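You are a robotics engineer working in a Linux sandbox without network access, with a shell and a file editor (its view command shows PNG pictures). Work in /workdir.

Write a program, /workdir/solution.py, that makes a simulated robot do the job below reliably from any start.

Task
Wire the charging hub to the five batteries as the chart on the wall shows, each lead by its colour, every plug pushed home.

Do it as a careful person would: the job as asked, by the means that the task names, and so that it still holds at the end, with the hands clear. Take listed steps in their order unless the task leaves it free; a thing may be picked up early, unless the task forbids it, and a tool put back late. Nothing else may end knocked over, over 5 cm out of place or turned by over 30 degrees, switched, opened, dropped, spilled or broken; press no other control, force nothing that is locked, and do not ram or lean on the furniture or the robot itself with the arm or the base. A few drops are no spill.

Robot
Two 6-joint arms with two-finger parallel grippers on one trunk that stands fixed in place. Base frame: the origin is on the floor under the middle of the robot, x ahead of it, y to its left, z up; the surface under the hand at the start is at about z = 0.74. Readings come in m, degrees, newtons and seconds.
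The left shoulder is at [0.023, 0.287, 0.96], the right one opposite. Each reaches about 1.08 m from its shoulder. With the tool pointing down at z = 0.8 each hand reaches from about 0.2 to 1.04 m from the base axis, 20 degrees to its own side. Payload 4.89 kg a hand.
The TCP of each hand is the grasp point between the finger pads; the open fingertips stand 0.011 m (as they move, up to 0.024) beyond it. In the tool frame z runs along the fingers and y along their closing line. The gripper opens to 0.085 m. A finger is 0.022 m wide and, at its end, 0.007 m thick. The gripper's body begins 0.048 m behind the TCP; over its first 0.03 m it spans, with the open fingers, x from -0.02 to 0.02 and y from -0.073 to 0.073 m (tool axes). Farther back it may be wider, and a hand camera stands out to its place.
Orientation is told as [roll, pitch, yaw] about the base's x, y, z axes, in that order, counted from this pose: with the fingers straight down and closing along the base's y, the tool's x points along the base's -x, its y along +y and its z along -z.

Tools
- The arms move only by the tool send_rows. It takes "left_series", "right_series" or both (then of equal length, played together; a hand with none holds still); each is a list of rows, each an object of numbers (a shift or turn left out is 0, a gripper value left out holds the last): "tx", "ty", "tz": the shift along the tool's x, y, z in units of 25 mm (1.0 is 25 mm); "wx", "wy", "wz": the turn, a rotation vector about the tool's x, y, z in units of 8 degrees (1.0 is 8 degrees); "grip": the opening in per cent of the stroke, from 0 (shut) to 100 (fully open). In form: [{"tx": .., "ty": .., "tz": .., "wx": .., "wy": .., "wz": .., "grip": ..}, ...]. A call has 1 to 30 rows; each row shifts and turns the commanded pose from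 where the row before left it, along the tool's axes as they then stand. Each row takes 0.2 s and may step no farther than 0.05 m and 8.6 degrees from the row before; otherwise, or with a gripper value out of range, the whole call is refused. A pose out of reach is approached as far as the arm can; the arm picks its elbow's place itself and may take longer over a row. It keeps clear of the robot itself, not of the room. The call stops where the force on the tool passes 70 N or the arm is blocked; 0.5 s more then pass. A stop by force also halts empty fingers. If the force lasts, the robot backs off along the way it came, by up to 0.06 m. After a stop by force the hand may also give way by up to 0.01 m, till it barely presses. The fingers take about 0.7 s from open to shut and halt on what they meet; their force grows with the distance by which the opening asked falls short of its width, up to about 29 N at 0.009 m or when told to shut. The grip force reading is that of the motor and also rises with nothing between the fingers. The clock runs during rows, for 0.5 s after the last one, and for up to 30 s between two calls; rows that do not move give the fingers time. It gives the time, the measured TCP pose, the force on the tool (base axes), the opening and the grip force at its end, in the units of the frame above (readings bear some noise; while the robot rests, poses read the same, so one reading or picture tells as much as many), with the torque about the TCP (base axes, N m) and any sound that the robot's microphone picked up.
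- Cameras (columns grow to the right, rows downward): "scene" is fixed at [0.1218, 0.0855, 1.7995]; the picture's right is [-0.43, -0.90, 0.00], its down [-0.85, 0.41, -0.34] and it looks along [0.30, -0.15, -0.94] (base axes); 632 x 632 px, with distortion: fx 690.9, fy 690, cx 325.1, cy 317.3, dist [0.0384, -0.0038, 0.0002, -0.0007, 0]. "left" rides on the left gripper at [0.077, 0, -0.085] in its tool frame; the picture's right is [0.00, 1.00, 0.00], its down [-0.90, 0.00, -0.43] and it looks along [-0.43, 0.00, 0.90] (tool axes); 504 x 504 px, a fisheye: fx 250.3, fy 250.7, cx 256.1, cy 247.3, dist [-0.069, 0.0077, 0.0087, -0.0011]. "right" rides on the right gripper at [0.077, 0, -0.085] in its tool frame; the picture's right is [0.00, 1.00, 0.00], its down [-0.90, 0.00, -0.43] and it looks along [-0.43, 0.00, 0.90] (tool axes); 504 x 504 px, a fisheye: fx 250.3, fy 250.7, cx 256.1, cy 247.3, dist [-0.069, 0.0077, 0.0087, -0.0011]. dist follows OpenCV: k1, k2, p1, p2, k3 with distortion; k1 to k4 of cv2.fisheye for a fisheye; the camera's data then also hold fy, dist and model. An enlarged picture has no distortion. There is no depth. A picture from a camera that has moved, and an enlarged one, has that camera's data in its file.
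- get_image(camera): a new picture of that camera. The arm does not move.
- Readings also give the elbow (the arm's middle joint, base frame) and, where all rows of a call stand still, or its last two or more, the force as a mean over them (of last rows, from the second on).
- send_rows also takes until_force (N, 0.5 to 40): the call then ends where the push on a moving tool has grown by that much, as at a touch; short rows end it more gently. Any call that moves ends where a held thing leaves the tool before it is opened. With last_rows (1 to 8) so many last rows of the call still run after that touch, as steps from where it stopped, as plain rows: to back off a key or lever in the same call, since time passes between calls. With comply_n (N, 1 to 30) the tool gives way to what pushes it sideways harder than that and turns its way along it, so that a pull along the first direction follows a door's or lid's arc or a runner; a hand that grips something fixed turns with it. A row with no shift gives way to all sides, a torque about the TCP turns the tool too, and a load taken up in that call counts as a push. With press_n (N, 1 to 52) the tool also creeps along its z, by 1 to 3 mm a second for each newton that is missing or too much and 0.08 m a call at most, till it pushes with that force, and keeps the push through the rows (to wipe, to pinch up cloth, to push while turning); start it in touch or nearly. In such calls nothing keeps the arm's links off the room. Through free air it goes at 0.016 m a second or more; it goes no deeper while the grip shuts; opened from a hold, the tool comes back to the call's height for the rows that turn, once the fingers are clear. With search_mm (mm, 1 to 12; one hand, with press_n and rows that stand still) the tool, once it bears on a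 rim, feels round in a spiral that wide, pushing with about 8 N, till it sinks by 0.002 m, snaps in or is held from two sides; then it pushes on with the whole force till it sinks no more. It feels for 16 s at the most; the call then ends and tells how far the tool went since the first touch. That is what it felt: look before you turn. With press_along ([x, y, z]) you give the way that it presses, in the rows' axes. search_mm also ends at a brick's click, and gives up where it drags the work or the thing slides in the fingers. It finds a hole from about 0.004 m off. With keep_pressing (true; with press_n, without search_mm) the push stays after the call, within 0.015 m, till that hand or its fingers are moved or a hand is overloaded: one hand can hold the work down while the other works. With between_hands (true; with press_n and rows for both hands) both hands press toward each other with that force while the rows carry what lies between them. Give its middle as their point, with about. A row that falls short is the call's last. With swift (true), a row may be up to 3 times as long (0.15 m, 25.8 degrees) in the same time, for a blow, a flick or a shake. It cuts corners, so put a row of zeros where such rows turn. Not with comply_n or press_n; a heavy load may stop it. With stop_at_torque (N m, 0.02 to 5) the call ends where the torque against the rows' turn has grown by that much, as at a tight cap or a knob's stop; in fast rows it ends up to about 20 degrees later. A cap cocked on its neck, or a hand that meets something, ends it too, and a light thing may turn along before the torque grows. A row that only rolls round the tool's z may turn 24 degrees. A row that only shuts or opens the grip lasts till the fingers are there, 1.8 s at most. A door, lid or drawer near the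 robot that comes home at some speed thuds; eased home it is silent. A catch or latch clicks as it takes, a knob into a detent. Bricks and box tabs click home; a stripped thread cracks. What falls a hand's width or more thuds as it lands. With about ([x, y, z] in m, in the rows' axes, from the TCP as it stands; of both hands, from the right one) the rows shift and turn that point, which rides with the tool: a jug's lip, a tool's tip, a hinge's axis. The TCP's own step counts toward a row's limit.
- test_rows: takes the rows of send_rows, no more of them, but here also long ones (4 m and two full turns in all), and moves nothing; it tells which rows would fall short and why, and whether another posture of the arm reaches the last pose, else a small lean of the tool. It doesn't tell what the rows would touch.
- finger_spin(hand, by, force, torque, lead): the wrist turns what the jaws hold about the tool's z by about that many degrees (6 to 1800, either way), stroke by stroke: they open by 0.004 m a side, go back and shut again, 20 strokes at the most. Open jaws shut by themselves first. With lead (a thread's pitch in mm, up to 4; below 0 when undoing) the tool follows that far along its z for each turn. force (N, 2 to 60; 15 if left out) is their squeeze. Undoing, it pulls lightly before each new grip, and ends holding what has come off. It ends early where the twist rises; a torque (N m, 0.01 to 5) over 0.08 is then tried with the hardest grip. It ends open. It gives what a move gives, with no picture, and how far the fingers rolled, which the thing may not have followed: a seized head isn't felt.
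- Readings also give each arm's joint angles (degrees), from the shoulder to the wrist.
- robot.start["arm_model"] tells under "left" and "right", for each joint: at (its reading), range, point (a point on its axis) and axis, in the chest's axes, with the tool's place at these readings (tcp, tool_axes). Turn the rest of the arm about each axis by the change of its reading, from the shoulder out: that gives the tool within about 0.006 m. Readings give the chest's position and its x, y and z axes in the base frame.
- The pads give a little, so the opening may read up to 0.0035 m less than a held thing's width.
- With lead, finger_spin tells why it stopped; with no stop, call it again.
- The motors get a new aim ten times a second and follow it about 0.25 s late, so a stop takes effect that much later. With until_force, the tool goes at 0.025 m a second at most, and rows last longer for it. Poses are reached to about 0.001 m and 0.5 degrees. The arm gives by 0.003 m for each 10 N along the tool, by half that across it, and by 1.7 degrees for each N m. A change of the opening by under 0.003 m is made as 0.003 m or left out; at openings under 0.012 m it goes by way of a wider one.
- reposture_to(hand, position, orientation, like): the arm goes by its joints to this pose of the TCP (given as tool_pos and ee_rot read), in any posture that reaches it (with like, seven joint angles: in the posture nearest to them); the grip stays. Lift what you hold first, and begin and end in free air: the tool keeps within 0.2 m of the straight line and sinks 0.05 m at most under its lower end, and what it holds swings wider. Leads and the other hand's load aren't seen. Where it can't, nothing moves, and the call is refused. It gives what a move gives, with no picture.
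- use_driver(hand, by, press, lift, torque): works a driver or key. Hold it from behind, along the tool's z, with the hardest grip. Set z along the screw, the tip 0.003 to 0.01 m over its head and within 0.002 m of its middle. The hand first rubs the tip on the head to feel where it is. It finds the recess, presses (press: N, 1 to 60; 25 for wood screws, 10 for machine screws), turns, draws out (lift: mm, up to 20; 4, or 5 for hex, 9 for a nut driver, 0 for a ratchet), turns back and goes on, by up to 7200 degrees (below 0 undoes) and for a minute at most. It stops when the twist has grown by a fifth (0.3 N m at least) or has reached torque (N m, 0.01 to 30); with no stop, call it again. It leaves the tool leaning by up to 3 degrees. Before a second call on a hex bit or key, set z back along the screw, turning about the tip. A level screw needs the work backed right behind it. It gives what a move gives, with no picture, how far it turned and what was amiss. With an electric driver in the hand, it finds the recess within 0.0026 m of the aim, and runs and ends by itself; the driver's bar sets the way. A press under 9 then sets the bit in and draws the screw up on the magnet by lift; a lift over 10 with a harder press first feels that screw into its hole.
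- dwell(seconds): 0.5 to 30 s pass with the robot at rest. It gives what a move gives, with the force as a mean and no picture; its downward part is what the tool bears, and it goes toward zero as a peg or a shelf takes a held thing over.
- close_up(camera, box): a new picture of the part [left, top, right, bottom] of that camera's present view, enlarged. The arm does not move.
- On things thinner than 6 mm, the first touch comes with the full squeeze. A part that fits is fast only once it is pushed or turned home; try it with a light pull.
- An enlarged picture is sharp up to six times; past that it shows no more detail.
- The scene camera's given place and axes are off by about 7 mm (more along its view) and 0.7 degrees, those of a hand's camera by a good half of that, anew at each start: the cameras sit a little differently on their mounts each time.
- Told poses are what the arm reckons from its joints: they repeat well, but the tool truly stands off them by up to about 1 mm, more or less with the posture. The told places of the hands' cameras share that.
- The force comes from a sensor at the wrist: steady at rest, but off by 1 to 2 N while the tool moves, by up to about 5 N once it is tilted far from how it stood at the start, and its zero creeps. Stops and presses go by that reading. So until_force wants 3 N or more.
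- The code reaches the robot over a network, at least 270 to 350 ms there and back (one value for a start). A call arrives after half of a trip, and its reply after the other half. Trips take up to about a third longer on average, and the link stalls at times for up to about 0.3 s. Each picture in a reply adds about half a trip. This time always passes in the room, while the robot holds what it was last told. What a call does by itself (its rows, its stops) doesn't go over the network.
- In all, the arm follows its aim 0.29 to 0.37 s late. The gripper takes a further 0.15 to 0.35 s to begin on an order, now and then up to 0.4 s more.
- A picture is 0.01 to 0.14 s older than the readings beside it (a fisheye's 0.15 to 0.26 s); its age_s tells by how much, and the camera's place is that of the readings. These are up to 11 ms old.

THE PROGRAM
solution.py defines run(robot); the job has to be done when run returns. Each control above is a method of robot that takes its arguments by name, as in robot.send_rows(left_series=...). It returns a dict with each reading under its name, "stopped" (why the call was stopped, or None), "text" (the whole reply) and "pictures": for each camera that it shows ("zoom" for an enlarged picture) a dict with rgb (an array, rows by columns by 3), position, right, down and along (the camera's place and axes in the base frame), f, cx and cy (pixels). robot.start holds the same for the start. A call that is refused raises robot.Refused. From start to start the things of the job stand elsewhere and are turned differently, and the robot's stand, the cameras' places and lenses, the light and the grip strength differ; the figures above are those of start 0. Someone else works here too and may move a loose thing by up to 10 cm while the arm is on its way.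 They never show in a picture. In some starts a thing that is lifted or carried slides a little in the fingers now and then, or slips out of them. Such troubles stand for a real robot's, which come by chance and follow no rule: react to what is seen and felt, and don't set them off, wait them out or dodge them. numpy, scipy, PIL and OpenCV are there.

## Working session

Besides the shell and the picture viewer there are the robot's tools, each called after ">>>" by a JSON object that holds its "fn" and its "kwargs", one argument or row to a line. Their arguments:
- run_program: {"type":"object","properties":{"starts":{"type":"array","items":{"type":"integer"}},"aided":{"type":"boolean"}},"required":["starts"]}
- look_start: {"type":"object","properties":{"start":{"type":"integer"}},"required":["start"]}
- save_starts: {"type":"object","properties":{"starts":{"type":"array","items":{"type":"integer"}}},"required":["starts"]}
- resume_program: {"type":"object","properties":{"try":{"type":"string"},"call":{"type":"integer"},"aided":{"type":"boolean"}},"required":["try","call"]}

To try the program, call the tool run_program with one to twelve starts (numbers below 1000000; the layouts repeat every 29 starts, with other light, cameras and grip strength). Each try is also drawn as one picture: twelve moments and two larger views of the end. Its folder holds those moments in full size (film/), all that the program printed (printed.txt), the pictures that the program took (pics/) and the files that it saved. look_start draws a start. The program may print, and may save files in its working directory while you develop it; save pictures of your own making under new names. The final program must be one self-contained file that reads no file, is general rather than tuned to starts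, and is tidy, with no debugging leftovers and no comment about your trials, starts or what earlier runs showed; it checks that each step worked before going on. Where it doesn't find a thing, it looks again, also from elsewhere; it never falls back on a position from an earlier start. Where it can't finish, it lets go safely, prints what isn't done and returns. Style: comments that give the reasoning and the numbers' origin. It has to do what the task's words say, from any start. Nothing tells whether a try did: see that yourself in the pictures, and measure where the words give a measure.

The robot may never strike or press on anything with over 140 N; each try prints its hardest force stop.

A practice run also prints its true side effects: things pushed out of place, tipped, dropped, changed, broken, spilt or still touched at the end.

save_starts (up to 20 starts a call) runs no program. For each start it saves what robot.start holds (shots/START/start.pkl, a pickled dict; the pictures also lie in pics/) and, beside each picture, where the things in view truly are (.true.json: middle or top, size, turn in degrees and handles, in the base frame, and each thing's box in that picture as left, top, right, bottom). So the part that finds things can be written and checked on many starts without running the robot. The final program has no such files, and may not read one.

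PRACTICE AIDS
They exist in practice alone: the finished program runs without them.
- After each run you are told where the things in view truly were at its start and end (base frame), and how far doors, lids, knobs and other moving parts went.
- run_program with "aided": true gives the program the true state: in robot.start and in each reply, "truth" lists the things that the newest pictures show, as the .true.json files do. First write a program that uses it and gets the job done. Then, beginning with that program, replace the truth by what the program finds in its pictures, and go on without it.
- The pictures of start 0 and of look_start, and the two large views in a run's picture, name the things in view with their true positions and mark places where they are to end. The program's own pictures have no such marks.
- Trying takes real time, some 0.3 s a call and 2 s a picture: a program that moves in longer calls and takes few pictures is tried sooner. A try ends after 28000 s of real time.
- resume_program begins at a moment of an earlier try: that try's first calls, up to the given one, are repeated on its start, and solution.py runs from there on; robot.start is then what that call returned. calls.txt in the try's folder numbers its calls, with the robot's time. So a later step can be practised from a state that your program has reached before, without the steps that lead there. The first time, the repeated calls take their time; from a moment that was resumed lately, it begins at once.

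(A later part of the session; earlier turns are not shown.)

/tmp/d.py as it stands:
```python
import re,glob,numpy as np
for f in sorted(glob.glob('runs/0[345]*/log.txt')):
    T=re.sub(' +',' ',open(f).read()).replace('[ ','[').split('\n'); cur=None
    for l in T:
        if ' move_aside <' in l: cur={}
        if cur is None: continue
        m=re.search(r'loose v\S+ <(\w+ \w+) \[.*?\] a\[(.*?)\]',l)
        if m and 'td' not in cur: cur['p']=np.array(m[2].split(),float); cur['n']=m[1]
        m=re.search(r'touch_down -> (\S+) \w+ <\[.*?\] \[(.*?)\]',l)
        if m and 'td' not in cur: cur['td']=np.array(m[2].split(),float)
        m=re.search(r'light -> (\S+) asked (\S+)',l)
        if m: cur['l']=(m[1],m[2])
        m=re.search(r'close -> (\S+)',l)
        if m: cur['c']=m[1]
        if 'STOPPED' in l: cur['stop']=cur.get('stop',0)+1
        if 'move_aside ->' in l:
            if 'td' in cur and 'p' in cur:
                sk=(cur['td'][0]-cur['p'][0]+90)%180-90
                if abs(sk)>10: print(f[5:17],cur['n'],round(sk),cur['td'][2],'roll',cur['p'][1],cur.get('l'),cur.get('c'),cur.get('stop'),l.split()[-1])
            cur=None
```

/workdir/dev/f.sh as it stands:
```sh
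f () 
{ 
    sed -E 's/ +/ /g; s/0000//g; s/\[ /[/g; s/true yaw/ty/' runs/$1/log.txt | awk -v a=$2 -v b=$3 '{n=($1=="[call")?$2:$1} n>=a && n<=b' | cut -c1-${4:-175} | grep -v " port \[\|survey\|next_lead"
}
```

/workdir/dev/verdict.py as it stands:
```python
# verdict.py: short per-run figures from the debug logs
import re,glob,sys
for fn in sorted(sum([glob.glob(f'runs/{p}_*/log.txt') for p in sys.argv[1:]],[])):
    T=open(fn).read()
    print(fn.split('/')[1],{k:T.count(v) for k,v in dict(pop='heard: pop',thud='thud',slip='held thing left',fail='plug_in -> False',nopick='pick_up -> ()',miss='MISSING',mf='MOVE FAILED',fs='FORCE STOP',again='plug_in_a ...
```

>>> {"fn": "run_program", "kwargs": {
  "starts": [148,150,153,155,158,161,163,166,168,169,171,172],
  "aided": true
}}

```text
start 148: the program ran to its end; ended at 521 s after 297 calls; force stops 0; side effects: none; picture: runs/051_start148/film.png
truly, at the start (base frame, m): red lead middle [0.354, 0.098, 0.743]; red wide plug middle [0.269, 0.359, 0.744], turned 19.0 degrees; red small plug middle [0.429, -0.165, 0.745], turned -169.0 degrees; blue lead middle [0.238, -0.135, 0.742]; blue wide plug middle [0.24, 0.14, 0.744], turned 0.0 degrees; blue small plug middle [0.237, -0.408, 0.744], turned 180.0 degrees; yellow lead middle [0.412, 0.014, 0.742]; yellow wide plug middle [0.424, 0.286, 0.744], turned -2.0 degrees; yellow small plug middle [0.392, -0.254, 0.744], turned -173.0 degrees; green lead middle [0.346, -0.063, 0.742]; green wide plug middle [0.307, 0.208, 0.744], turned 8.0 degrees; green small plug middle [0.384, -0.334, 0.744], turned -172.0 degrees; orange lead middle [0.262, 0.016, 0.743]; orange wide plug middle [0.334, 0.27, 0.746], turned -42.0 degrees; orange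 small plug middle [0.245, -0.255, 0.744], turned 174.0 degrees
truly, at the end (base frame, m): red lead middle [0.325, -0.021, 0.754]; red wide plug middle [0.427, 0.171, 0.776], turned -90.0 degrees; red small plug middle [0.425, -0.215, 0.776], turned -90.0 degrees; blue lead middle [0.294, 0.011, 0.755]; blue wide plug middle [0.426, 0.133, 0.776], turned -90.0 degrees; blue small plug middle [0.425, -0.103, 0.776], turned -90.0 degrees; yellow lead middle [0.343, -0.113, 0.752]; yellow wide plug middle [0.427, 0.095, 0.776], turned -90.0 degrees; yellow small plug middle [0.425, -0.327, 0.776], turned -90.0 degrees; green lead middle [0.3, -0.084, 0.754]; green wide plug middle [0.427, 0.057, 0.776], turned -90.0 degrees; green small plug middle [0.425, -0.159, 0.776], turned -90.0 degrees; orange lead middle [0.299, -0.12, 0.755]; orange wide plug middle [0.426, 0.019, 0.776], turned -90.0 degrees; orange small plug middle [0.425, -0.271, 0.776], turned -90.0 degrees
home 10 steps 12 drags 2 tows 0 putdowns 2 asides 2 snaps 10 pops 0 failedmoves 0 real 1162

start 150: the program ran to its end; ended at 721 s after 411 calls; force stops 0; side effects: none; picture: runs/051_start150/film.png
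truly, at the start (base frame, m): red lead middle [0.529, -0.169, 0.743]; red wide plug middle [0.506, 0.104, 0.746], turned 10.0 degrees; red small plug middle [0.533, -0.442, 0.744], turned 178.0 degrees; blue lead middle [0.312, -0.053, 0.742]; blue wide plug middle [0.316, 0.221, 0.744], turned -1.0 degrees; blue small plug middle [0.308, -0.327, 0.744], turned 179.0 degrees; yellow lead middle [0.523, -0.053, 0.742]; yellow wide plug middle [0.529, 0.219, 0.744], turned -7.0 degrees; yellow small plug middle [0.521, -0.323, 0.744], turned -174.0 degrees; green lead middle [0.431, -0.222, 0.742]; green wide plug middle [0.394, 0.05, 0.744], turned 8.0 degrees; green small plug middle [0.468, -0.492, 0.744], turned -172.0 degrees; orange lead middle [0.361, -0.148, 0.742]; orange wide plug middle [0.346, 0.126, 0.744], turned 3.0 degrees; orange small plug middle [0.376, -0.421, 0.744], turned -177.0 degrees
truly, at the end (base frame, m): red lead middle [0.427, -0.068, 0.752]; red wide plug middle [0.526, 0.121, 0.776], turned -90.0 degrees; red small plug middle [0.525, -0.265, 0.776], turned -90.0 degrees; blue lead middle [0.393, -0.036, 0.755]; blue wide plug middle [0.526, 0.083, 0.776], turned -90.0 degrees; blue small plug middle [0.525, -0.153, 0.776], turned -90.0 degrees; yellow lead middle [0.445, -0.165, 0.752]; yellow wide plug middle [0.526, 0.045, 0.776], turned -90.0 degrees; yellow small plug middle [0.525, -0.377, 0.776], turned -90.0 degrees; green lead middle [0.393, -0.117, 0.754]; green wide plug middle [0.526, 0.007, 0.776], turned -90.0 degrees; green small plug middle [0.525, -0.209, 0.776], turned -90.0 degrees; orange lead middle [0.399, -0.179, 0.756]; orange wide plug middle [0.527, -0.031, 0.776], turned -90.0 degrees; orange small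 plug middle [0.525, -0.321, 0.776], turned -90.0 degrees
home 10 steps 18 drags 1 tows 2 putdowns 5 asides 5 snaps 10 pops 0 failedmoves 0 real 1535
   [call 68 t 109.1] STOPPED stopped in row 1 (left hand): the held thing left the tool; the commanded pose is now the measured one

start 153: the program ran to its end; ended at 520 s after 301 calls; force stops 0; side effects: none; picture: runs/051_start153/film.png
truly, at the start (base frame, m): red lead middle [0.401, 0.193, 0.742]; red wide plug middle [0.402, 0.467, 0.744], turned 0.0 degrees; red small plug middle [0.401, -0.08, 0.744], turned 180.0 degrees; blue lead middle [0.208, 0.01, 0.742]; blue wide plug middle [0.208, 0.285, 0.744], turned 0.0 degrees; blue small plug middle [0.208, -0.263, 0.744], turned -180.0 degrees; yellow lead middle [0.423, 0.027, 0.742]; yellow wide plug middle [0.418, 0.301, 0.744], turned 1.0 degrees; yellow small plug middle [0.428, -0.246, 0.744], turned -179.0 degrees; green lead middle [0.339, 0.058, 0.742]; green wide plug middle [0.358, 0.332, 0.744], turned -4.0 degrees; green small plug middle [0.319, -0.214, 0.744], turned 176.0 degrees; orange lead middle [0.321, 0.131, 0.742]; orange wide plug middle [0.327, 0.405, 0.744], turned -1.0 degrees; orange small plug middle [0.314, -0.142, 0.744], turned 179.0 degrees
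truly, at the end (base frame, m): red lead middle [0.327, 0.08, 0.752]; red wide plug middle [0.427, 0.271, 0.776], turned -90.0 degrees; red small plug middle [0.425, -0.115, 0.776], turned -90.0 degrees; blue lead middle [0.292, 0.114, 0.755]; blue wide plug middle [0.427, 0.233, 0.776], turned -90.0 degrees; blue small plug middle [0.425, -0.003, 0.776], turned -90.0 degrees; yellow lead middle [0.341, -0.015, 0.754]; yellow wide plug middle [0.427, 0.195, 0.776], turned -90.0 degrees; yellow small plug middle [0.425, -0.227, 0.776], turned -90.0 degrees; green lead middle [0.31, 0.019, 0.754]; green wide plug middle [0.427, 0.157, 0.776], turned -90.0 degrees; green small plug middle [0.425, -0.059, 0.776], turned -90.0 degrees; orange lead middle [0.301, -0.018, 0.754]; orange wide plug middle [0.427, 0.119, 0.776], turned -90.0 degrees; orange small plug middle [0.425, -0.171, 0.776], turned -90.0 degrees
home 10 steps 16 drags 2 tows 0 putdowns 2 asides 2 snaps 10 pops 0 failedmoves 0 real 1161

start 155: the program ran to its end; ended at 597 s after 354 calls; force stops 0; side effects: none; picture: runs/051_start155/film.png
truly, at the start (base frame, m): red lead middle [0.362, -0.107, 0.743]; red wide plug middle [0.324, 0.164, 0.744], turned 8.0 degrees; red small plug middle [0.4, -0.377, 0.744], turned -172.0 degrees; blue lead middle [0.259, -0.279, 0.742]; blue wide plug middle [0.225, -0.013, 0.744], turned -3.0 degrees; blue small plug middle [0.299, -0.546, 0.744], turned -174.0 degrees; yellow lead middle [0.367, -0.187, 0.742]; yellow wide plug middle [0.356, 0.087, 0.744], turned 3.0 degrees; yellow small plug middle [0.379, -0.46, 0.744], turned -178.0 degrees; green lead middle [0.274, -0.2, 0.743]; green wide plug middle [0.29, 0.073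, 0.745], turned 5.0 degrees; green small plug middle [0.246, -0.472, 0.744], turned 175.0 degrees; orange lead middle [0.289, -0.036, 0.743]; orange wide plug middle [0.319, 0.236, 0.744], turned -8.0 degrees; orange small plug middle [0.271, -0.309, 0.747], turned -178.0 degrees
truly, at the end (base frame, m): red lead middle [0.325, -0.121, 0.754]; red wide plug middle [0.426, 0.071, 0.776], turned -90.0 degrees; red small plug middle [0.425, -0.315, 0.776], turned -90.0 degrees; blue lead middle [0.292, -0.084, 0.755]; blue wide plug middle [0.427, 0.033, 0.776], turned -90.0 degrees; blue small plug middle [0.425, -0.203, 0.776], turned -90.0 degrees; yellow lead middle [0.343, -0.214, 0.752]; yellow wide plug middle [0.427, -0.005, 0.776], turned -90.0 degrees; yellow small plug middle [0.425, -0.427, 0.776], turned -90.0 degrees; green lead middle [0.291, -0.156, 0.755]; green wide plug middle [0.426, -0.043, 0.776], turned -90.0 degrees; green small plug middle [0.425, -0.259, 0.776], turned -90.0 degrees; orange lead middle [0.3, -0.223, 0.754]; orange wide plug middle [0.426, -0.081, 0.776], turned -90.0 degrees; orange small plug middle [0.425, -0.371, 0.776], turned -90.0 degrees
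home 10 steps 22 drags 0 tows 0 putdowns 3 asides 3 snaps 10 pops 0 failedmoves 0 real 1349

start 158: the program ran to its end; ended at 633 s after 370 calls; force stops 0; side effects: none; picture: runs/051_start158/film.png
truly, at the start (base frame, m): red lead middle [0.354, -0.028, 0.742]; red wide plug middle [0.346, 0.247, 0.744], turned 2.0 degrees; red small plug middle [0.361, -0.301, 0.744], turned -178.0 degrees; blue lead middle [0.3, -0.249, 0.742]; blue wide plug middle [0.248, 0.019, 0.745], turned 23.0 degrees; blue small plug middle [0.336, -0.52, 0.744], turned -173.0 degrees; yellow lead middle [0.424, -0.118, 0.742]; yellow wide plug middle [0.422, 0.157, 0.744], turned 0.0 degrees; yellow small plug middle [0.427, -0.391, 0.744], turned -180.0 degrees; green lead middle [0.31, -0.135, 0.743]; green wide plug middle [0.269, 0.136, 0.745], turned 8.0 degrees; green small plug middle [0.351, -0.405, 0.744], turned -172.0 degrees; orange lead middle [0.272, -0.024, 0.742]; orange wide plug middle [0.286, 0.25, 0.744], turned -3.0 degrees; orange small plug middle [0.257, -0.297, 0.744], turned 177.0 degrees
truly, at the end (base frame, m): red lead middle [0.375, -0.121, 0.752]; red wide plug middle [0.476, 0.071, 0.776], turned -90.0 degrees; red small plug middle [0.475, -0.315, 0.776], turned -90.0 degrees; blue lead middle [0.344, -0.09, 0.754]; blue wide plug middle [0.477, 0.033, 0.776], turned -90.0 degrees; blue small plug middle [0.475, -0.203, 0.776], turned -90.0 degrees; yellow lead middle [0.387, -0.217, 0.755]; yellow wide plug middle [0.476, -0.005, 0.776], turned -89.0 degrees; yellow small plug middle [0.475, -0.427, 0.776], turned -90.0 degrees; green lead middle [0.341, -0.16, 0.755]; green wide plug middle [0.477, -0.043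, 0.776], turned -90.0 degrees; green small plug middle [0.475, -0.259, 0.776], turned -90.0 degrees; orange lead middle [0.349, -0.224, 0.756]; orange wide plug middle [0.476, -0.081, 0.776], turned -90.0 degrees; orange small plug middle [0.475, -0.371, 0.776], turned -90.0 degrees
home 10 steps 12 drags 0 tows 1 putdowns 3 asides 3 snaps 11 pops 1 failedmoves 0 real 1421
   [call 321 t 562.6] STOPPED stopped in row 1 (right hand): the held thing left the tool; the commanded pose is now the measured one

start 161: the program ran to its end; ended at 580 s after 334 calls; force stops 0; side effects: none; picture: runs/051_start161/film.png
truly, at the start (base frame, m): red lead middle [0.497, 0.026, 0.742]; red wide plug middle [0.479, 0.3, 0.744], turned 4.0 degrees; red small plug middle [0.495, -0.246, 0.744], turned 170.0 degrees; blue lead middle [0.343, -0.162, 0.742]; blue wide plug middle [0.328, 0.112, 0.744], turned 3.0 degrees; blue small plug middle [0.358, -0.435, 0.744], turned -177.0 degrees; yellow lead middle [0.52, -0.041, 0.742]; yellow wide plug middle [0.509, 0.233, 0.744], turned 2.0 degrees; yellow small plug middle [0.53, -0.314, 0.744], turned 176.0 degrees; green lead middle [0.463, -0.168, 0.742]; green wide plug middle [0.402, 0.099, 0.744], turned 13.0 degrees; green small plug middle [0.524, -0.435, 0.744], turned -167.0 degrees; orange lead middle [0.382, 0.084, 0.742]; orange wide plug middle [0.4, 0.358, 0.744], turned -4.0 degrees; orange small plug middle [0.365, -0.189, 0.744], turned 176.0 degrees
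truly, at the end (base frame, m): red lead middle [0.432, -0.023, 0.752]; red wide plug middle [0.526, 0.171, 0.776], turned -90.0 degrees; red small plug middle [0.525, -0.215, 0.776], turned -90.0 degrees; blue lead middle [0.393, 0.012, 0.754]; blue wide plug middle [0.526, 0.133, 0.776], turned -90.0 degrees; blue small plug middle [0.525, -0.103, 0.776], turned -90.0 degrees; yellow lead middle [0.439, -0.115, 0.754]; yellow wide plug middle [0.526, 0.095, 0.776], turned -90.0 degrees; yellow small plug middle [0.525, -0.327, 0.776], turned -90.0 degrees; green lead middle [0.395, -0.071, 0.755]; green wide plug middle [0.527, 0.057, 0.776], turned -90.0 degrees; green small plug middle [0.525, -0.159, 0.776], turned -90.0 degrees; orange lead middle [0.4, -0.135, 0.754]; orange wide plug middle [0.527, 0.019, 0.776], turned -90.0 degrees; orange small plug middle [0.525, -0.271, 0.776], turned -90.0 degrees
home 10 steps 24 drags 2 tows 0 putdowns 3 asides 3 snaps 10 pops 0 failedmoves 0 real 1172
   [call 72 t 109.0] STOPPED stopped in row 1 (right hand): the held thing left the tool; the commanded pose is now the measured one

start 163: the program ran to its end; ended at 476 s after 275 calls; force stops 0; side effects: none; picture: runs/051_start163/film.png
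truly, at the start (base frame, m): red lead middle [0.355, 0.118, 0.743]; red wide plug middle [0.305, 0.388, 0.744], turned 11.0 degrees; red small plug middle [0.407, -0.149, 0.744], turned -176.0 degrees; blue lead middle [0.331, -0.027, 0.744]; blue wide plug middle [0.374, 0.241, 0.744], turned 1.0 degrees; blue small plug middle [0.254, -0.287, 0.744], turned 170.0 degrees; yellow lead middle [0.38, 0.005, 0.742]; yellow wide plug middle [0.393, 0.278, 0.744], turned -4.0 degrees; yellow small plug middle [0.37, -0.265, 0.744], turned -180.0 degrees; green lead middle [0.273, 0.056, 0.742]; green wide plug middle [0.218, 0.322, 0.744], turned 1.0 degrees; green small plug middle [0.334, -0.207, 0.744], turned -179.0 degrees; orange lead middle [0.258, 0.044, 0.743]; orange wide plug middle [0.288, 0.315, 0.744], turned -4.0 degrees; orange small plug middle [0.245, -0.227, 0.744], turned 175.0 degrees
truly, at the end (base frame, m): red lead middle [0.325, 0.08, 0.753]; red wide plug middle [0.427, 0.271, 0.776], turned -90.0 degrees; red small plug middle [0.425, -0.115, 0.776], turned -90.0 degrees; blue lead middle [0.295, 0.104, 0.753]; blue wide plug middle [0.426, 0.233, 0.776], turned -90.0 degrees; blue small plug middle [0.425, -0.003, 0.776], turned -90.0 degrees; yellow lead middle [0.346, -0.015, 0.751]; yellow wide plug middle [0.427, 0.195, 0.776], turned -90.0 degrees; yellow small plug middle [0.425, -0.227, 0.776], turned -90.0 degrees; green lead middle [0.291, 0.041, 0.756]; green wide plug middle [0.426, 0.157, 0.776], turned -90.0 degrees; green small plug middle [0.425, -0.059, 0.776], turned -90.0 degrees; orange lead middle [0.299, -0.023, 0.756]; orange wide plug middle [0.426, 0.119, 0.776], turned -90.0 degrees; orange small plug middle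 [0.425, -0.171, 0.776], turned -90.0 degrees
home 10 steps 10 drags 1 tows 0 putdowns 1 asides 1 snaps 10 pops 0 failedmoves 0 real 1045

start 166: the program ran to its end; ended at 527 s after 309 calls; force stops 0; side effects: none; picture: runs/051_start166/film.png
truly, at the start (base frame, m): red lead middle [0.41, 0.008, 0.742]; red wide plug middle [0.398, 0.282, 0.744], turned 2.0 degrees; red small plug middle [0.422, -0.265, 0.744], turned -177.0 degrees; blue lead middle [0.247, -0.183, 0.742]; blue wide plug middle [0.207, 0.089, 0.744], turned 9.0 degrees; blue small plug middle [0.29, -0.453, 0.744], turned -171.0 degrees; yellow lead middle [0.378, -0.138, 0.742]; yellow wide plug middle [0.379, 0.136, 0.744], turned 4.0 degrees; yellow small plug middle [0.367, -0.411, 0.744], turned 177.0 degrees; green lead middle [0.313, -0.095, 0.742]; green wide plug middle [0.301, 0.18, 0.744], turned 3.0 degrees; green small plug middle [0.325, -0.368, 0.744], turned -178.0 degrees; orange lead middle [0.262, -0.083, 0.742]; orange wide plug middle [0.228, 0.188, 0.744], turned 5.0 degrees; orange small plug middle [0.34, -0.341, 0.745], turned -151.0 degrees
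truly, at the end (base frame, m): red lead middle [0.333, -0.019, 0.753]; red wide plug middle [0.426, 0.171, 0.776], turned -90.0 degrees; red small plug middle [0.425, -0.215, 0.776], turned -90.0 degrees; blue lead middle [0.293, 0.015, 0.755]; blue wide plug middle [0.426, 0.133, 0.776], turned -90.0 degrees; blue small plug middle [0.425, -0.103, 0.776], turned -90.0 degrees; yellow lead middle [0.339, -0.113, 0.753]; yellow wide plug middle [0.426, 0.095, 0.776], turned -90.0 degrees; yellow small plug middle [0.425, -0.327, 0.776], turned -90.0 degrees; green lead middle [0.301, -0.086, 0.755]; green wide plug middle [0.426, 0.057, 0.777], turned -90.0 degrees; green small plug middle [0.425, -0.159, 0.776], turned -90.0 degrees; orange lead middle [0.299, -0.123, 0.755]; orange wide plug middle [0.426, 0.019, 0.777], turned -90.0 degrees; orange small plug middle [0.425, -0.271, 0.776], turned -90.0 degrees
home 10 steps 16 drags 2 tows 0 putdowns 1 asides 1 snaps 10 pops 0 failedmoves 0 real 1112

start 168: the program ran to its end; ended at 533 s after 300 calls; force stops 0; side effects: none; picture: runs/051_start168/film.png
truly, at the start (base frame, m): red lead middle [0.413, -0.169, 0.742]; red wide plug middle [0.422, 0.105, 0.744], turned -2.0 degrees; red small plug middle [0.404, -0.442, 0.744], turned 178.0 degrees; blue lead middle [0.222, -0.16, 0.742]; blue wide plug middle [0.23, 0.114, 0.744], turned -3.0 degrees; blue small plug middle [0.215, -0.433, 0.744], turned 178.0 degrees; yellow lead middle [0.371, -0.038, 0.742]; yellow wide plug middle [0.392, 0.236, 0.744], turned -4.0 degrees; yellow small plug middle [0.35, -0.31, 0.744], turned 176.0 degrees; green lead middle [0.313, -0.196, 0.743]; green wide plug middle [0.247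, 0.066, 0.745], turned 29.0 degrees; green small plug middle [0.337, -0.468, 0.744], turned -176.0 degrees; orange lead middle [0.291, -0.02, 0.742]; orange wide plug middle [0.324, 0.252, 0.744], turned -7.0 degrees; orange small plug middle [0.259, -0.291, 0.744], turned 173.0 degrees
truly, at the end (base frame, m): red lead middle [0.329, -0.072, 0.752]; red wide plug middle [0.427, 0.121, 0.776], turned -90.0 degrees; red small plug middle [0.425, -0.265, 0.776], turned -90.0 degrees; blue lead middle [0.294, -0.035, 0.755]; blue wide plug middle [0.427, 0.083, 0.776], turned -90.0 degrees; blue small plug middle [0.425, -0.153, 0.776], turned -90.0 degrees; yellow lead middle [0.343, -0.164, 0.754]; yellow wide plug middle [0.426, 0.045, 0.776], turned -90.0 degrees; yellow small plug middle [0.425, -0.377, 0.776], turned -90.0 degrees; green lead middle [0.299, -0.131, 0.755]; green wide plug middle [0.426, 0.007, 0.776], turned -90.0 degrees; green small plug middle [0.425, -0.209, 0.776], turned -90.0 degrees; orange lead middle [0.3, -0.169, 0.753]; orange wide plug middle [0.426, -0.031, 0.776], turned -90.0 degrees; orange small plug middle [0.425, -0.321, 0.776], turned -90.0 degrees
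home 10 steps 18 drags 2 tows 0 putdowns 1 asides 1 snaps 10 pops 0 failedmoves 0 real 1143

start 169: the program ran to its end; ended at 576 s after 310 calls; force stops 0; side effects: none; picture: runs/051_start169/film.png
truly, at the start (base frame, m): red lead middle [0.496, 0.036, 0.742]; red wide plug middle [0.496, 0.311, 0.744], turned -5.0 degrees; red small plug middle [0.501, -0.237, 0.744], turned -177.0 degrees; blue lead middle [0.338, -0.042, 0.742]; blue wide plug middle [0.316, 0.232, 0.744], turned 4.0 degrees; blue small plug middle [0.359, -0.314, 0.744], turned -176.0 degrees; yellow lead middle [0.459, -0.022, 0.743]; yellow wide plug middle [0.506, 0.247, 0.745], turned -16.0 degrees; yellow small plug middle [0.452, -0.29, 0.744], turned -166.0 degrees; green lead middle [0.449, -0.036, 0.742]; green wide plug middle [0.402, 0.234, 0.744], turned 10.0 degrees; green small plug middle [0.496, -0.305, 0.744], turned -170.0 degrees; orange lead middle [0.393, 0.142, 0.742]; orange wide plug middle [0.371, 0.415, 0.744], turned 5.0 degrees; orange small plug middle [0.416, -0.131, 0.744], turned -175.0 degrees
truly, at the end (base frame, m): red lead middle [0.423, 0.024, 0.754]; red wide plug middle [0.526, 0.221, 0.776], turned -90.0 degrees; red small plug middle [0.525, -0.165, 0.776], turned -90.0 degrees; blue lead middle [0.393, 0.064, 0.754]; blue wide plug middle [0.527, 0.183, 0.776], turned -90.0 degrees; blue small plug middle [0.525, -0.053, 0.775], turned -90.0 degrees; yellow lead middle [0.439, -0.064, 0.758]; yellow wide plug middle [0.527, 0.145, 0.776], turned -90.0 degrees; yellow small plug middle [0.525, -0.277, 0.775], turned -90.0 degrees; green lead middle [0.416, -0.029, 0.754]; green wide plug middle [0.527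, 0.107, 0.776], turned -90.0 degrees; green small plug middle [0.525, -0.109, 0.776], turned -90.0 degrees; orange lead middle [0.4, -0.083, 0.754]; orange wide plug middle [0.527, 0.069, 0.776], turned -90.0 degrees; orange small plug middle [0.525, -0.221, 0.776], turned -90.0 degrees
home 10 steps 15 drags 0 tows 0 putdowns 3 asides 2 snaps 10 pops 0 failedmoves 0 real 1259

start 171: the program ran to its end; ended at 500 s after 288 calls; force stops 0; side effects: none; picture: runs/051_start171/film.png
truly, at the start (base frame, m): red lead middle [0.476, -0.176, 0.742]; red wide plug middle [0.476, 0.099, 0.744], turned 0.0 degrees; red small plug middle [0.476, -0.449, 0.744], turned -180.0 degrees; blue lead middle [0.273, -0.159, 0.742]; blue wide plug middle [0.255, 0.115, 0.744], turned 4.0 degrees; blue small plug middle [0.291, -0.431, 0.744], turned -176.0 degrees; yellow lead middle [0.405, -0.058, 0.742]; yellow wide plug middle [0.396, 0.216, 0.744], turned 2.0 degrees; yellow small plug middle [0.413, -0.331, 0.744], turned -178.0 degrees; green lead middle [0.367, -0.125, 0.742]; green wide plug middle [0.358, 0.149, 0.744], turned 2.0 degrees; green small plug middle [0.375, -0.398, 0.744], turned -178.0 degrees; orange lead middle [0.292, 0.011, 0.742]; orange wide plug middle [0.289, 0.285, 0.744], turned 1.0 degrees; orange small plug middle [0.296, -0.262, 0.744], turned -179.0 degrees
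truly, at the end (base frame, m): red lead middle [0.379, -0.074, 0.752]; red wide plug middle [0.476, 0.121, 0.776], turned -90.0 degrees; red small plug middle [0.475, -0.265, 0.776], turned -90.0 degrees; blue lead middle [0.342, -0.037, 0.756]; blue wide plug middle [0.477, 0.083, 0.776], turned -90.0 degrees; blue small plug middle [0.475, -0.153, 0.776], turned -90.0 degrees; yellow lead middle [0.391, -0.164, 0.754]; yellow wide plug middle [0.476, 0.045, 0.776], turned -90.0 degrees; yellow small plug middle [0.475, -0.377, 0.776], turned -90.0 degrees; green lead middle [0.341, -0.094, 0.754]; green wide plug middle [0.476, 0.007, 0.776], turned -90.0 degrees; green small plug middle [0.475, -0.209, 0.776], turned -90.0 degrees; orange lead middle [0.35, -0.175, 0.755]; orange wide plug middle [0.477, -0.031, 0.776], turned -90.0 degrees; orange small plug middle [0.475, -0.321, 0.776], turned -90.0 degrees
home 10 steps 15 drags 2 tows 0 putdowns 1 asides 0 snaps 10 pops 0 failedmoves 0 real 1047
   [call 241 t 419.1] STOPPED stopped in row 5 (right hand): the held thing left the tool; the commanded pose is now the measured one

start 172: the program ran to its end; ended at 567 s after 302 calls; force stops 0; side effects: none; picture: runs/051_start172/film.png
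truly, at the start (base frame, m): red lead middle [0.421, 0.058, 0.742]; red wide plug middle [0.43, 0.332, 0.744], turned -2.0 degrees; red small plug middle [0.426, -0.215, 0.744], turned -172.0 degrees; blue lead middle [0.219, -0.081, 0.742]; blue wide plug middle [0.219, 0.194, 0.744], turned 0.0 degrees; blue small plug middle [0.219, -0.354, 0.744], turned -180.0 degrees; yellow lead middle [0.393, -0.028, 0.742]; yellow wide plug middle [0.361, 0.245, 0.744], turned 7.0 degrees; yellow small plug middle [0.425, -0.299, 0.744], turned -173.0 degrees; green lead middle [0.312, -0.176, 0.742]; green wide plug middle [0.291, 0.098, 0.744], turned 4.0 degrees; green small plug middle [0.333, -0.449, 0.744], turned -176.0 degrees; orange lead middle [0.263, 0.034, 0.742]; orange wide plug middle [0.277, 0.308, 0.744], turned -3.0 degrees; orange small plug middle [0.249, -0.239, 0.744], turned 177.0 degrees
truly, at the end (base frame, m): red lead middle [0.333, -0.068, 0.752]; red wide plug middle [0.426, 0.121, 0.776], turned -90.0 degrees; red small plug middle [0.425, -0.265, 0.776], turned -90.0 degrees; blue lead middle [0.292, -0.035, 0.756]; blue wide plug middle [0.426, 0.083, 0.776], turned -90.0 degrees; blue small plug middle [0.425, -0.153, 0.776], turned -90.0 degrees; yellow lead middle [0.341, -0.166, 0.753]; yellow wide plug middle [0.426, 0.045, 0.776], turned -90.0 degrees; yellow small plug middle [0.425, -0.377, 0.776], turned -90.0 degrees; green lead middle [0.291, -0.099, 0.754]; green wide plug middle [0.426, 0.007, 0.776], turned -90.0 degrees; green small plug middle [0.425, -0.209, 0.776], turned -90.0 degrees; orange lead middle [0.299, -0.178, 0.755]; orange wide plug middle [0.426, -0.031, 0.776], turned -90.0 degrees; orange small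 plug middle [0.425, -0.321, 0.776], turned -90.0 degrees
home 10 steps 13 drags 2 tows 0 putdowns 2 asides 1 snaps 10 pops 0 failedmoves 0 real 1145
```

```bash
cd /workdir; cp -r dev/src dev/src_051; python dev/verdict.py 051; sed -i 's/0\[345\]\*/051*/; s/if abs(sk)>10:/rev=abs((cur["td"][0]-cur["p"][0]+180)%360-180)>90\n                if abs(sk)>10 or rev:/; s/round(sk),/round(sk),"REV"*int(rev),/' /tmp/d.py; python /tmp/d.py; grep -c MISSING runs/051*/log.txt | tr '\n' ' '; . dev/f.sh; f 051_start158 305 345 200; f 051_start171 232 262 200
```

```text
051_start148 {}
051_start150 {'slip': 1, 'nopick': 2}
051_start153 {}
051_start155 {'nopick': 3}
051_start158 {'pop': 1, 'slip': 1, 'again': 1}
051_start161 {'slip': 1, 'nopick': 2}
051_start163 {}
051_start166 {'nopick': 1}
051_start168 {'nopick': 1}
051_start169 {'fail': 1, 'nopick': 1}
051_start171 {'slip': 1}
051_start172 {}
051_start148 blue small 0 REV -50.0 roll -0.0 ('0.0133', '0.0130') 0.0129 None True
051_start150 red wide 25  -40.0 roll 0.1 ('0.0180', '0.0170') 0.0173 1 True
051_start150 green wide -25  0.0 roll -0.5 ('0.0187', '0.0171') None None False
051_start153 orange small 25  0.0 roll -0.2 ('0.0131', '0.0130') 0.0128 None True
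051_start161 yellow small -25  -30.0 roll -0.3 ('0.0137', '0.0130') 0.0131 1 True
051_start168 red wide 25  -30.0 roll 0.5 ('0.0189', '0.0171') None None False
051_start168 blue small 25  -50.0 roll -7.9 ('0.0157', '0.0155') 0.0132 None True
051_start172 blue small -25  30.0 roll -0.4 ('0.0133', '0.0131') 0.0127 None True
runs/051_start148/log.txt:0 runs/051_start150/log.txt:0 runs/051_start153/log.txt:0 runs/051_start155/log.txt:0 runs/051_start158/log.txt:0 runs/051_start161/log.txt:0 runs/051_start163/log.txt:0 runs/051_start166/log.txt:0 runs/051_start168/log.txt:0 runs/051_start169/log.txt:0 runs/051_start171/log.txt:0 runs/051_start172/log.txt:0  305 541.1 fit v063_check_port <red wide [478. 70.1 776.8] a[-2.1 -1.5 3.2]> 0.8600 moved [4.2 -0.7 1.4] err [1.5 -0.8 0.7] ty 0. tilt 90 (0.7710, 0.7810)
 306 541.1 fit v064_check_port <blue wide [477.7 32.4 776.3] a[-0.8 0.6 1.6]> 0.6100 moved [4.2 -0.2 0.5] err [0.2 -0.6 0.3] ty 0. tilt 90 (0.7710, 0.7810)
 307 541.1 fit v065_check_port <yellow wide [477.2 -5.9 776.5] a[0.5 0.5 1.8]> 0.9000 moved [4. -0.1 0.8] err [0.7 -0.9 0.5] ty 1. tilt 90 (0.7710, 0.7810)
 308 541.1 fit v066_check_port <green wide [477. -43.7 776.4] a[-0.2 -0.5 1.5]> 0.9000 moved [4.2 -0.1 0.5] err [-0.5 -0.7 0.3] ty 0. tilt 90 (0.7710, 0.7810)
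 309 541.1 fit v067_check_port <orange wide [476.7 -81.8 776.2] a[-0.2 0.3 -0.3]> 0.8700 moved [4.3 -0.2 -0.1] err [0.2 -0.8 0.2] ty 0. tilt 89 (0.7710, 0.7810)
 310 541.1 fit v068_check_port <blue small [477.3 -202.8 775.1] a[-0.3 -0.7 0.4]> 0.8400 moved [4.4 -0.1 -0.1] err [0.3 0.2 -0.9] ty 0. tilt 90 (0.7710, 0.7810)
 311 541.1 fit v069_check_port <green small [477. -258.8 775.3] a[-0.1 2.4 0.6]> 0.7600 moved [4.2 -0. 0. ] err [-0. 0.2 -0.7] ty 0. tilt 90 (0.7710, 0.7810)
 312 541.1 fit v070_check_port <red small [476.9 -314.9 775.4] a[-0.3 0.7 -0.5]> 0.8800 moved [4.2 -0.2 -0.2] err [-0.1 0.1 -0.6] ty 0. tilt 90 (0.7710, 0.7810)
 313 541.1 fit v071_check_port <orange small [476.7 -370.8 775.3] a[-0.5 -1.4 -0.3]> 0.8400 moved [4.1 -0.2 -0.2] err [-0.3 0.2 -0.7] ty 0. tilt 91 (0.7710, 0.7810)
 314 541.1 fit v072_check_port <yellow small [474.9 -418.6 773.4] a[-29. 0.7 -3.6]> 0.4200 moved [0.5 0.9 -3. ] err [-0.8 -0.7 0.5] ty -28. tilt 97 (0.7650, 0.7810)
 314 541.1 fit v072_check_port <yellow small [472.9 -430.4 775.4] a[13.9 0. 0. ]> 0. moved [0. 0. 0.] err [-3. -13.8 2.4] ty -28. tilt 97 (0.7650, 0.7810)
 314 541.1 fit v072_check_port <yellow small [474. -417.2 774. ] a[-30.2 -0.7 3.6]> 0.8100 moved [-1. 1.9 -0.4] err [-1.7 0.8 0.9] ty -28. tilt 97 (0.7650, 0.7810)
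 314 541.1 inspect -> False
 314 541.1 plug_in_again <yellow small [474. -417.2 774. ] a[-30.2 -0.7 3.6]>
 319 560.0 touch_down -> -0.0001 right <[466.4 -413.3 795.1] [-18.1 0. 14. ]>
 320 561.5 light -> 0.0137 asked 0.0131 force 33.
 [call 321 t 562.6] STOPPED stopped in row 1 (right hand): the held thing left the tool; the commanded pose is now the measured one
 [call 321 t 562.6] ['heard: pop']
 321 562.6 close -> 0. 29.1000 z 30.8000
 323 565.8 plug_in_again -> None
 323 565.8 inspect
 326 569.9 fit v073_check_port <red wide [478.1 70.2 776.7] a[-2.1 -1.3 3.3]> 0.8600 moved [4.3 -0.7 1.3] err [1.6 -0.8 0.7] ty 0. tilt 90 (0.7710, 0.7810)
 327 569.9 fit v074_check_port <blue wide [477.7 32.4 776.3] a[-0.8 0.5 1.4]> 0.6100 moved [4.2 -0.1 0.5] err [0.2 -0.6 0.3] ty 0. tilt 90 (0.7710, 0.7810)
 328 569.9 fit v075_check_port <yellow wide [477.2 -5.9 776.6] a[0.5 0.6 1.8]> 0.9000 moved [4.1 -0.1 0.8] err [0.7 -0.9 0.6] ty 1. tilt 90 (0.7710, 0.7810)
 329 569.9 fit v076_check_port <green wide [477. -43.7 776.8] a[0.1 -0.5 3.2]> 0.8900 moved [4.2 -0. 1.4] err [-0.5 -0.7 0.8] ty 0. tilt 90 (0.7710, 0.7810)
 330 569.9 fit v077_check_port <orange wide [476.8 -81.9 776.3] a[-0.2 0.1 -0.2]> 0.8700 moved [4.3 -0.3 0. ] err [0.3 -0.9 0.3] ty 0. tilt 89 (0.7710, 0.7810)
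 331 569.9 fit v078_check_port <blue small [477.7 -202.5 775.3] a[-0.3 -0.6 0.6]> 0.8300 moved [4.9 0.2 0.1] err [0.7 0.6 -0.7] ty 0. tilt 90 (0.7710, 0.7810)
 332 569.9 fit v079_check_port <green small [477.4 -258.5 775.4] a[-0.1 2.1 0.4]> 0.7500 moved [4.7 0.3 0.1] err [0.4 0.5 -0.6] ty 0. tilt 90 (0.7710, 0.7810)
 333 569.9 fit v080_check_port <red small [477.2 -314.6 775.4] a[-0.3 0.7 -0.3]> 0.8800 moved [4.6 0.1 -0. ] err [0.2 0.4 -0.5] ty 0. tilt 90 (0.7710, 0.7810)
 334 569.9 fit v081_check_port <orange small [477.1 -370.7 775.3] a[-0.3 -1.4 0.1]> 0.8300 moved [4.5 0. -0.1] err [0.1 0.3 -0.7] ty 0. tilt 91 (0.7710, 0.7810)
 335 569.9 fit v082_check_port <yellow small [472.5 -426.7 775.4] a[-0.1 0. -0. ]> 0. moved [0. 0. 0.] err [4.5 -6.7 30.4] ty -27. tilt 90 (0.7400, 0.7490)
 335 569.9 fit v082_check_port <yellow small [472.9 -430.4 775.4] a[13.9 0. 0. ]> 0. moved [0. 0. 0.] err [5. -10.8 30.4] ty -27. tilt 90 (0.7400, 0.7490)
 335 569.9 fit v082_check_port <yellow small [472.9 -423.1 775.4] a[-14.1 0. -0. ]> 0. moved [0. 0. 0.] err [5. -2.6 30.4] ty -27. tilt 90 (0.7400, 0.7490)
 335 569.9 fit v082_check_port <yellow small [474.2 -433.8 775.4] a[27.9 0. 0. ]> 0. moved [0. 0. 0.] err [6.5 -14.7 30.4] ty -27. tilt 90 (0.7400, 0.7490)
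 335 569.9 fit v082_check_port <yellow small [474.2 -419.7 775.4] a[-28.1 0. -0. ]> 0. moved [0. 0. 0.] err [6.5 1.2 30.4] ty -27. tilt 90 (0.7400, 0.7490)
 335 569.9 inspect -> False
 338 580.4 pick_up (<yellow small [465.1 -421.2 745.8] a[-27. 0. -0.]>)
 341 585.6 loose v085_examine <yellow small [466.6 -420.6 744.2] a[-26.8 0.1 -0.2]> 0.8800 err [-1.1 0.3 -0.8] ty -27. tilt 90 (0.7400, 0.7490)
 344 592.0 touch_down -> -0.0002 right <[457. -419.5 767.8] [-26.8 8. 14. ]>
 345 593.6 light -> 0.0137 asked 0.0141 force 0.1000
 232 403.2 close -> 0.0168 40.7000 z 0.
 235 407.8 loose v054_examine <blue small [289.5 -433.7 744.6] a[-86.2 -1. 1.7]> 0.8600 err [-1.7 -0.7 0.5] ty -86. tilt 90 (0.7400, 0.7490)
 238 414.1 touch_down -> -0.0007 right <[294.3 -427.4 767.3] [-86.2 -13. 0. ]>
 239 415.6 light -> 0.0148 asked 0.0146 force 0.
 240 417.2 close -> 0.0136 40.6000 z 2.4000
 [call 241 t 419.1] STOPPED stopped in row 5 (right hand): the held thing left the tool; the commanded pose is now the measured one
 241 419.1 joint False <[261.6 59.8 864.8] [91.6 0.2 0.3]> [0.1 1.3 0.7] 0.0168 <[297.4 -373.9 864.3] [-84.3 -12.6 0.1]> [-1.5 0.4 0.5] 0.
 241 419.1 put_down right <blue small [6.1 0.1 -22.6] a[-0.4 5.9 1.8]> <blue small [289.5 -433.7 744.6] a[-86.2 -1. 1.7]>
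 243 422.1 put_down -> None
 243 422.1 pick_up -> ((left, <blue wide [6.3 0. -19.6] a[-0. -0. -1.5]>, <blue wide [255.6 114.9 744.6] a[93.3 0. -1.4]>))
 243 422.1 plug_in left <blue wide [6.3 0. -19.6] a[-0. -0. -1.5]>
 245 427.0 carry -> True <[449.4 82.6 796. ] [-0.1 0. 1.5]>
 246 427.0 fit v055_measure_hold <blue wide [457.9 82.2 777.1] a[0.3 -0.3 0.9]> 0.8700 moved [1.2 -0.2 0.5] err [0.4 -0.8 0.1] ty 0. tilt 91 (0.7720, 0.7820)
 247 429.0 True tip [-6.3 0.5 0.4] [-0.5 0.4 0.8] F [0.1 0.3 -0.4] 0.0172
 248 430.2 True tip [-2.8 -0.2 -1.1] [-0.5 0.4 0.8] F [0. 0.5 0.2] 0.0172
 249 433.4 12 False tip [4.8 -0. -0.5] [-0.5 0.5 0.2] F [1. 0.2 0.5] 0.0172
 [call 250 t 437.5] ['heard: snap']
 250 437.5 31 False tip [9.6 -0. -0.4] [-0.5 0.4 -0.4] F [-3.3 -0.5 -0.5] 0.0168
 252 441.1 plug_in -> True
 255 445.3 pick_up (<blue small [295.9 -381.5 746.2] a[-93. 0. -0.]>)
 258 451.3 loose v058_examine <blue small [296.1 -382.2 744.6] a[-92.6 -1. 1.7]> 0.8700 err [-1.9 -0.2 0.5] ty -93. tilt 90 (0.7400, 0.7490)
 261 457.5 touch_down -> -0.0009 right <[301.6 -376.4 767.3] [-92.6 -13. 0. ]>
 262 458.9 light -> 0.0148 asked 0.0146 force 0.1000
```

```bash
cd /workdir; grep -E "survey|next_lead|pick_up|move_aside|tow |put_down" runs/051_start158/log.txt | sed -E 's/ +/ /g; s/\[ /[/g' | cut -c1-210 | head -70; cat dev/tops.py
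```

```text
 34 39.8 survey v022 real 98 rW(-144,244,90) rS(-131,-301,-87) oW(-205,247,87) oS(-235,-298,-93) yW(-70,154,90) yS(-66,-392,-90) gW(-222,135,96) gS(-141,-407,-81) bW(-245,19,114) bS(-156,-521,-84) 
 34 39.8 next_lead -> (<yellow wide [421.8 154. 745.8] a[90. 0. 0.]>, <yellow small [425.4 -391.7 745.8] a[-90. 0. -0.]>)
 34 39.8 move_aside <red small [360.2 -301.4 745.8] a[-87. 0. -0.]>
 43 59.0 put_down right <red small [0.4 -0. -21.9] a[0. -0. 0.]> <red small [360.5 -303.1 744.2] a[-88.6 -0.1 -0.2]>
 48 68.2 put_down -> None
 48 68.2 move_aside -> True
 51 72.4 survey v025 real 156 rW(-146,246,90) rS(-115,-294,-87) oW(-205,247,87) oS(-235,-297,-93) yW(-70,154,90) yS(-66,-392,-90) gW(-222,135,96) gS(-141,-407,-81) bW(-245,19,114) bS(-156,-521,-84) 
 51 72.4 next_lead -> (<yellow wide [421.7 153.9 745.8] a[90. 0. 0.]>, <yellow small [425.3 -391.6 745.8] a[-90. 0. -0.]>)
 51 72.4 move_aside <red small [376.5 -294.4 745.8] a[-87. 0. -0.]>
 60 91.0 put_down right <red small [-0.2 -0. -21.6] a[0. -0.2 0.4]> <red small [376.4 -296.1 744.3] a[-90.5 -0.1 0.4]>
 65 100.7 put_down -> None
 65 100.7 move_aside -> True
 68 104.9 survey v028 real 207 rW(-147,244,90) rS(-116,-294,-93) oW(-205,247,87) oS(-235,-297,-96) yW(-70,154,90) yS(-66,-391,-90) gW(-223,135,99) gS(-142,-407,-81) bW(-245,18,114) bS(-156,-521,-84) 
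 68 104.9 next_lead -> (<yellow wide [421.8 153.9 745.8] a[90. 0. 0.]>, <yellow small [425.3 -391.4 745.8] a[-90. 0. -0.]>)
 68 104.9 move_aside <red small [375.5 -294.3 745.8] a[-93. 0. -0.]>
 77 123.1 put_down right <red small [0.1 -0. -21.9] a[0. -0.1 0.4]> <red small [375.7 -296.2 744.2] a[-92.7 -0.1 0.1]>
 82 132.9 put_down -> None
 82 132.9 move_aside -> True
 85 137.1 survey v031 real 261 rW(-149,243,90) rS(-115,-295,-96) oW(-205,247,87) oS(-235,-298,-96) yW(-70,154,90) yS(-66,-392,-90) gW(-222,135,96) gS(-142,-407,-81) bW(-245,19,111) bS(-156,-522,-84) 
 85 137.1 next_lead -> (<yellow wide [421.7 153.9 745.8] a[90. 0. 0.]>, <yellow small [425.2 -391.7 745.8] a[-90. 0. -0.]>)
 85 137.1 tow <red small [376. -295. 745.8] a[-96. 0. -0.]>
 96 161.8 tow -> True
 99 164.1 survey v034 real 315 rW(-149,253,87) rS(-107,-269,-42) oW(-205,247,87) oS(-235,-298,-93) yW(-70,154,90) yS(-66,-392,-90) gW(-222,135,96) gS(-142,-407,-84) bW(-245,18,114) bS(-157,-521,-84) 
 99 164.1 next_lead -> (<yellow wide [421.7 153.9 745.8] a[90. 0. 0.]>, <yellow small [425. -391.7 745.8] a[-90. 0. -0.]>)
 99 164.1 pick_up (<yellow wide [421.7 153.9 745.8] a[90. 0. 0.]>, <yellow small [425. -391.7 745.8] a[-90. 0. -0.]>)
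 116 200.1 pick_up -> ((left, <yellow wide [5.7 -0. -19.7] a[0. -0. 0.1]>, <yellow wide [422.9 157.2 744.2] a[90. -0.1 -0.2]>), (right, <yellow small [5.7 -0. -19.8] a[0. 0. -0.6]>, <yellow small [426.2 -392.9 
 140 243.2 survey v040 real 492 rW(-150,253,90) rS(-105,-270,-51) oW(-205,247,87) oS(-235,-297,-93) gW(-223,135,99) gS(-141,-407,-81) bW(-246,19,114) bS(-156,-521,-84) 
 140 243.2 next_lead -> (<red wide [341.5 253.3 745.8] a[90. 0. 0.]>, <red small [386.2 -270.4 745.8] a[-51. 0. -0.]>)
 140 243.2 pick_up (<red small [386.2 -270.4 745.8] a[-51. 0. -0.]>, <red wide [341.5 253.3 745.8] a[90. 0. 0.]>)
 158 278.0 pick_up -> ((right, <red small [5.7 0. -23.5] a[-0. -0.1 -1.6]>, <red small [386.4 -269.5 744.2] a[-44.3 -0.1 -1.4]>), (left, <red wide [5.6 -0. -19.8] a[0. -0. -0.9]>, <red wide [341.8 256.1 744.2] 
 181 319.2 survey v046 real 717 oW(-205,247,87) oS(-235,-297,-93) gW(-222,135,99) gS(-143,-402,-78) bW(-245,18,111) bS(-157,-521,-84) 
 181 319.2 next_lead -> (<blue wide [246.3 18.5 745.8] a[111. 0. 0.]>, <blue small [334.8 -521.4 745.8] a[-84. 0. -0.]>)
 181 319.2 pick_up (<blue wide [246.3 18.5 745.8] a[111. 0. 0.]>, <blue small [334.8 -521.4 745.8] a[-84. 0. -0.]>)
 198 354.6 pick_up -> ((left, <blue wide [6.9 0. -19.8] a[-0. 0.1 -1.8]>, <blue wide [247.9 20.5 744.2] a[111.9 0.1 -1.8]>), (right, <blue small [5.7 -0. -19.8] a[0. 0. -0.]>, <blue small [335.5 -521.7 744.3] a
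 222 392.8 survey v052 real 881 oW(-205,247,87) oS(-236,-297,-90) gW(-223,135,102) gS(-142,-402,-81) 
 222 392.8 next_lead -> (<green wide [268.6 135.1 745.8] a[102. 0. 0.]>, <green small [349.1 -402.2 745.8] a[-81. 0. -0.]>)
 222 392.8 pick_up (<green wide [268.6 135.1 745.8] a[102. 0. 0.]>, <green small [349.1 -402.2 745.8] a[-81. 0. -0.]>)
 240 427.8 pick_up -> ((left, <green wide [6.3 0. -23.4] a[-0. -0. -1.7]>, <green wide [270.2 136.7 744.2] a[99. 0. -1.8]>), (right, <green small [6. 0. -20.1] a[-0. 0. -0.6]>, <green small [349.8 -402.9 744.2]
 264 466.8 survey v058 real 1061 oW(-206,247,84) oS(-238,-296,-84) 
 264 466.8 next_lead -> (<orange wide [285.8 246.8 745.8] a[84. 0. 0.]>, <orange small [253.8 -295.9 745.8] a[-84. 0. -0.]>)
 264 466.8 pick_up (<orange wide [285.8 246.8 745.8] a[84. 0. 0.]>, <orange small [253.8 -295.9 745.8] a[-84. 0. -0.]>)
 281 500.9 pick_up -> ((left, <orange wide [6.2 0. -19.8] a[-0. -0. -0.4]>, <orange wide [286. 249. 744.2] a[84.8 0. -0.2]>), (right, <orange small [6. 0.1 -23.2] a[-0.2 6.1 0.9]>, <orange small [254.2 -298. 74
 338 580.4 survey v084 real 1294 yS(-26,-421,-27) 
 338 580.4 next_lead -> (<yellow small [465.1 -421.2 745.8] a[-27. 0. -0.]>)
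 338 580.4 pick_up (<yellow small [465.1 -421.2 745.8] a[-27. 0. -0.]>)
 347 597.2 pick_up -> ((right, <yellow small [3.4 0. -25.3] a[-0. -3.9 -14.2]>, <yellow small [466.6 -420.6 744.2] a[-26.8 0.1 -0.2]>))
import sys
exec(open('/workdir/dev/off.py').read())
run=sys.argv[1]; ns=[int(a) for a in sys.argv[3:]]
ims=[]
for n in ns:
    j,loose=offline_job(run,n)
    im=top_image(j)
    im=cv2.resize(im,None,fx=1.7,fy=1.7,interpolation=cv2.INTER_CUBIC)
    cv2.putText(im,f'{run} v{n}',(5,20),0,0.6,(255,255,255),2)
    ims.append(im)
sheet(ims,1,sys.argv[2])
```

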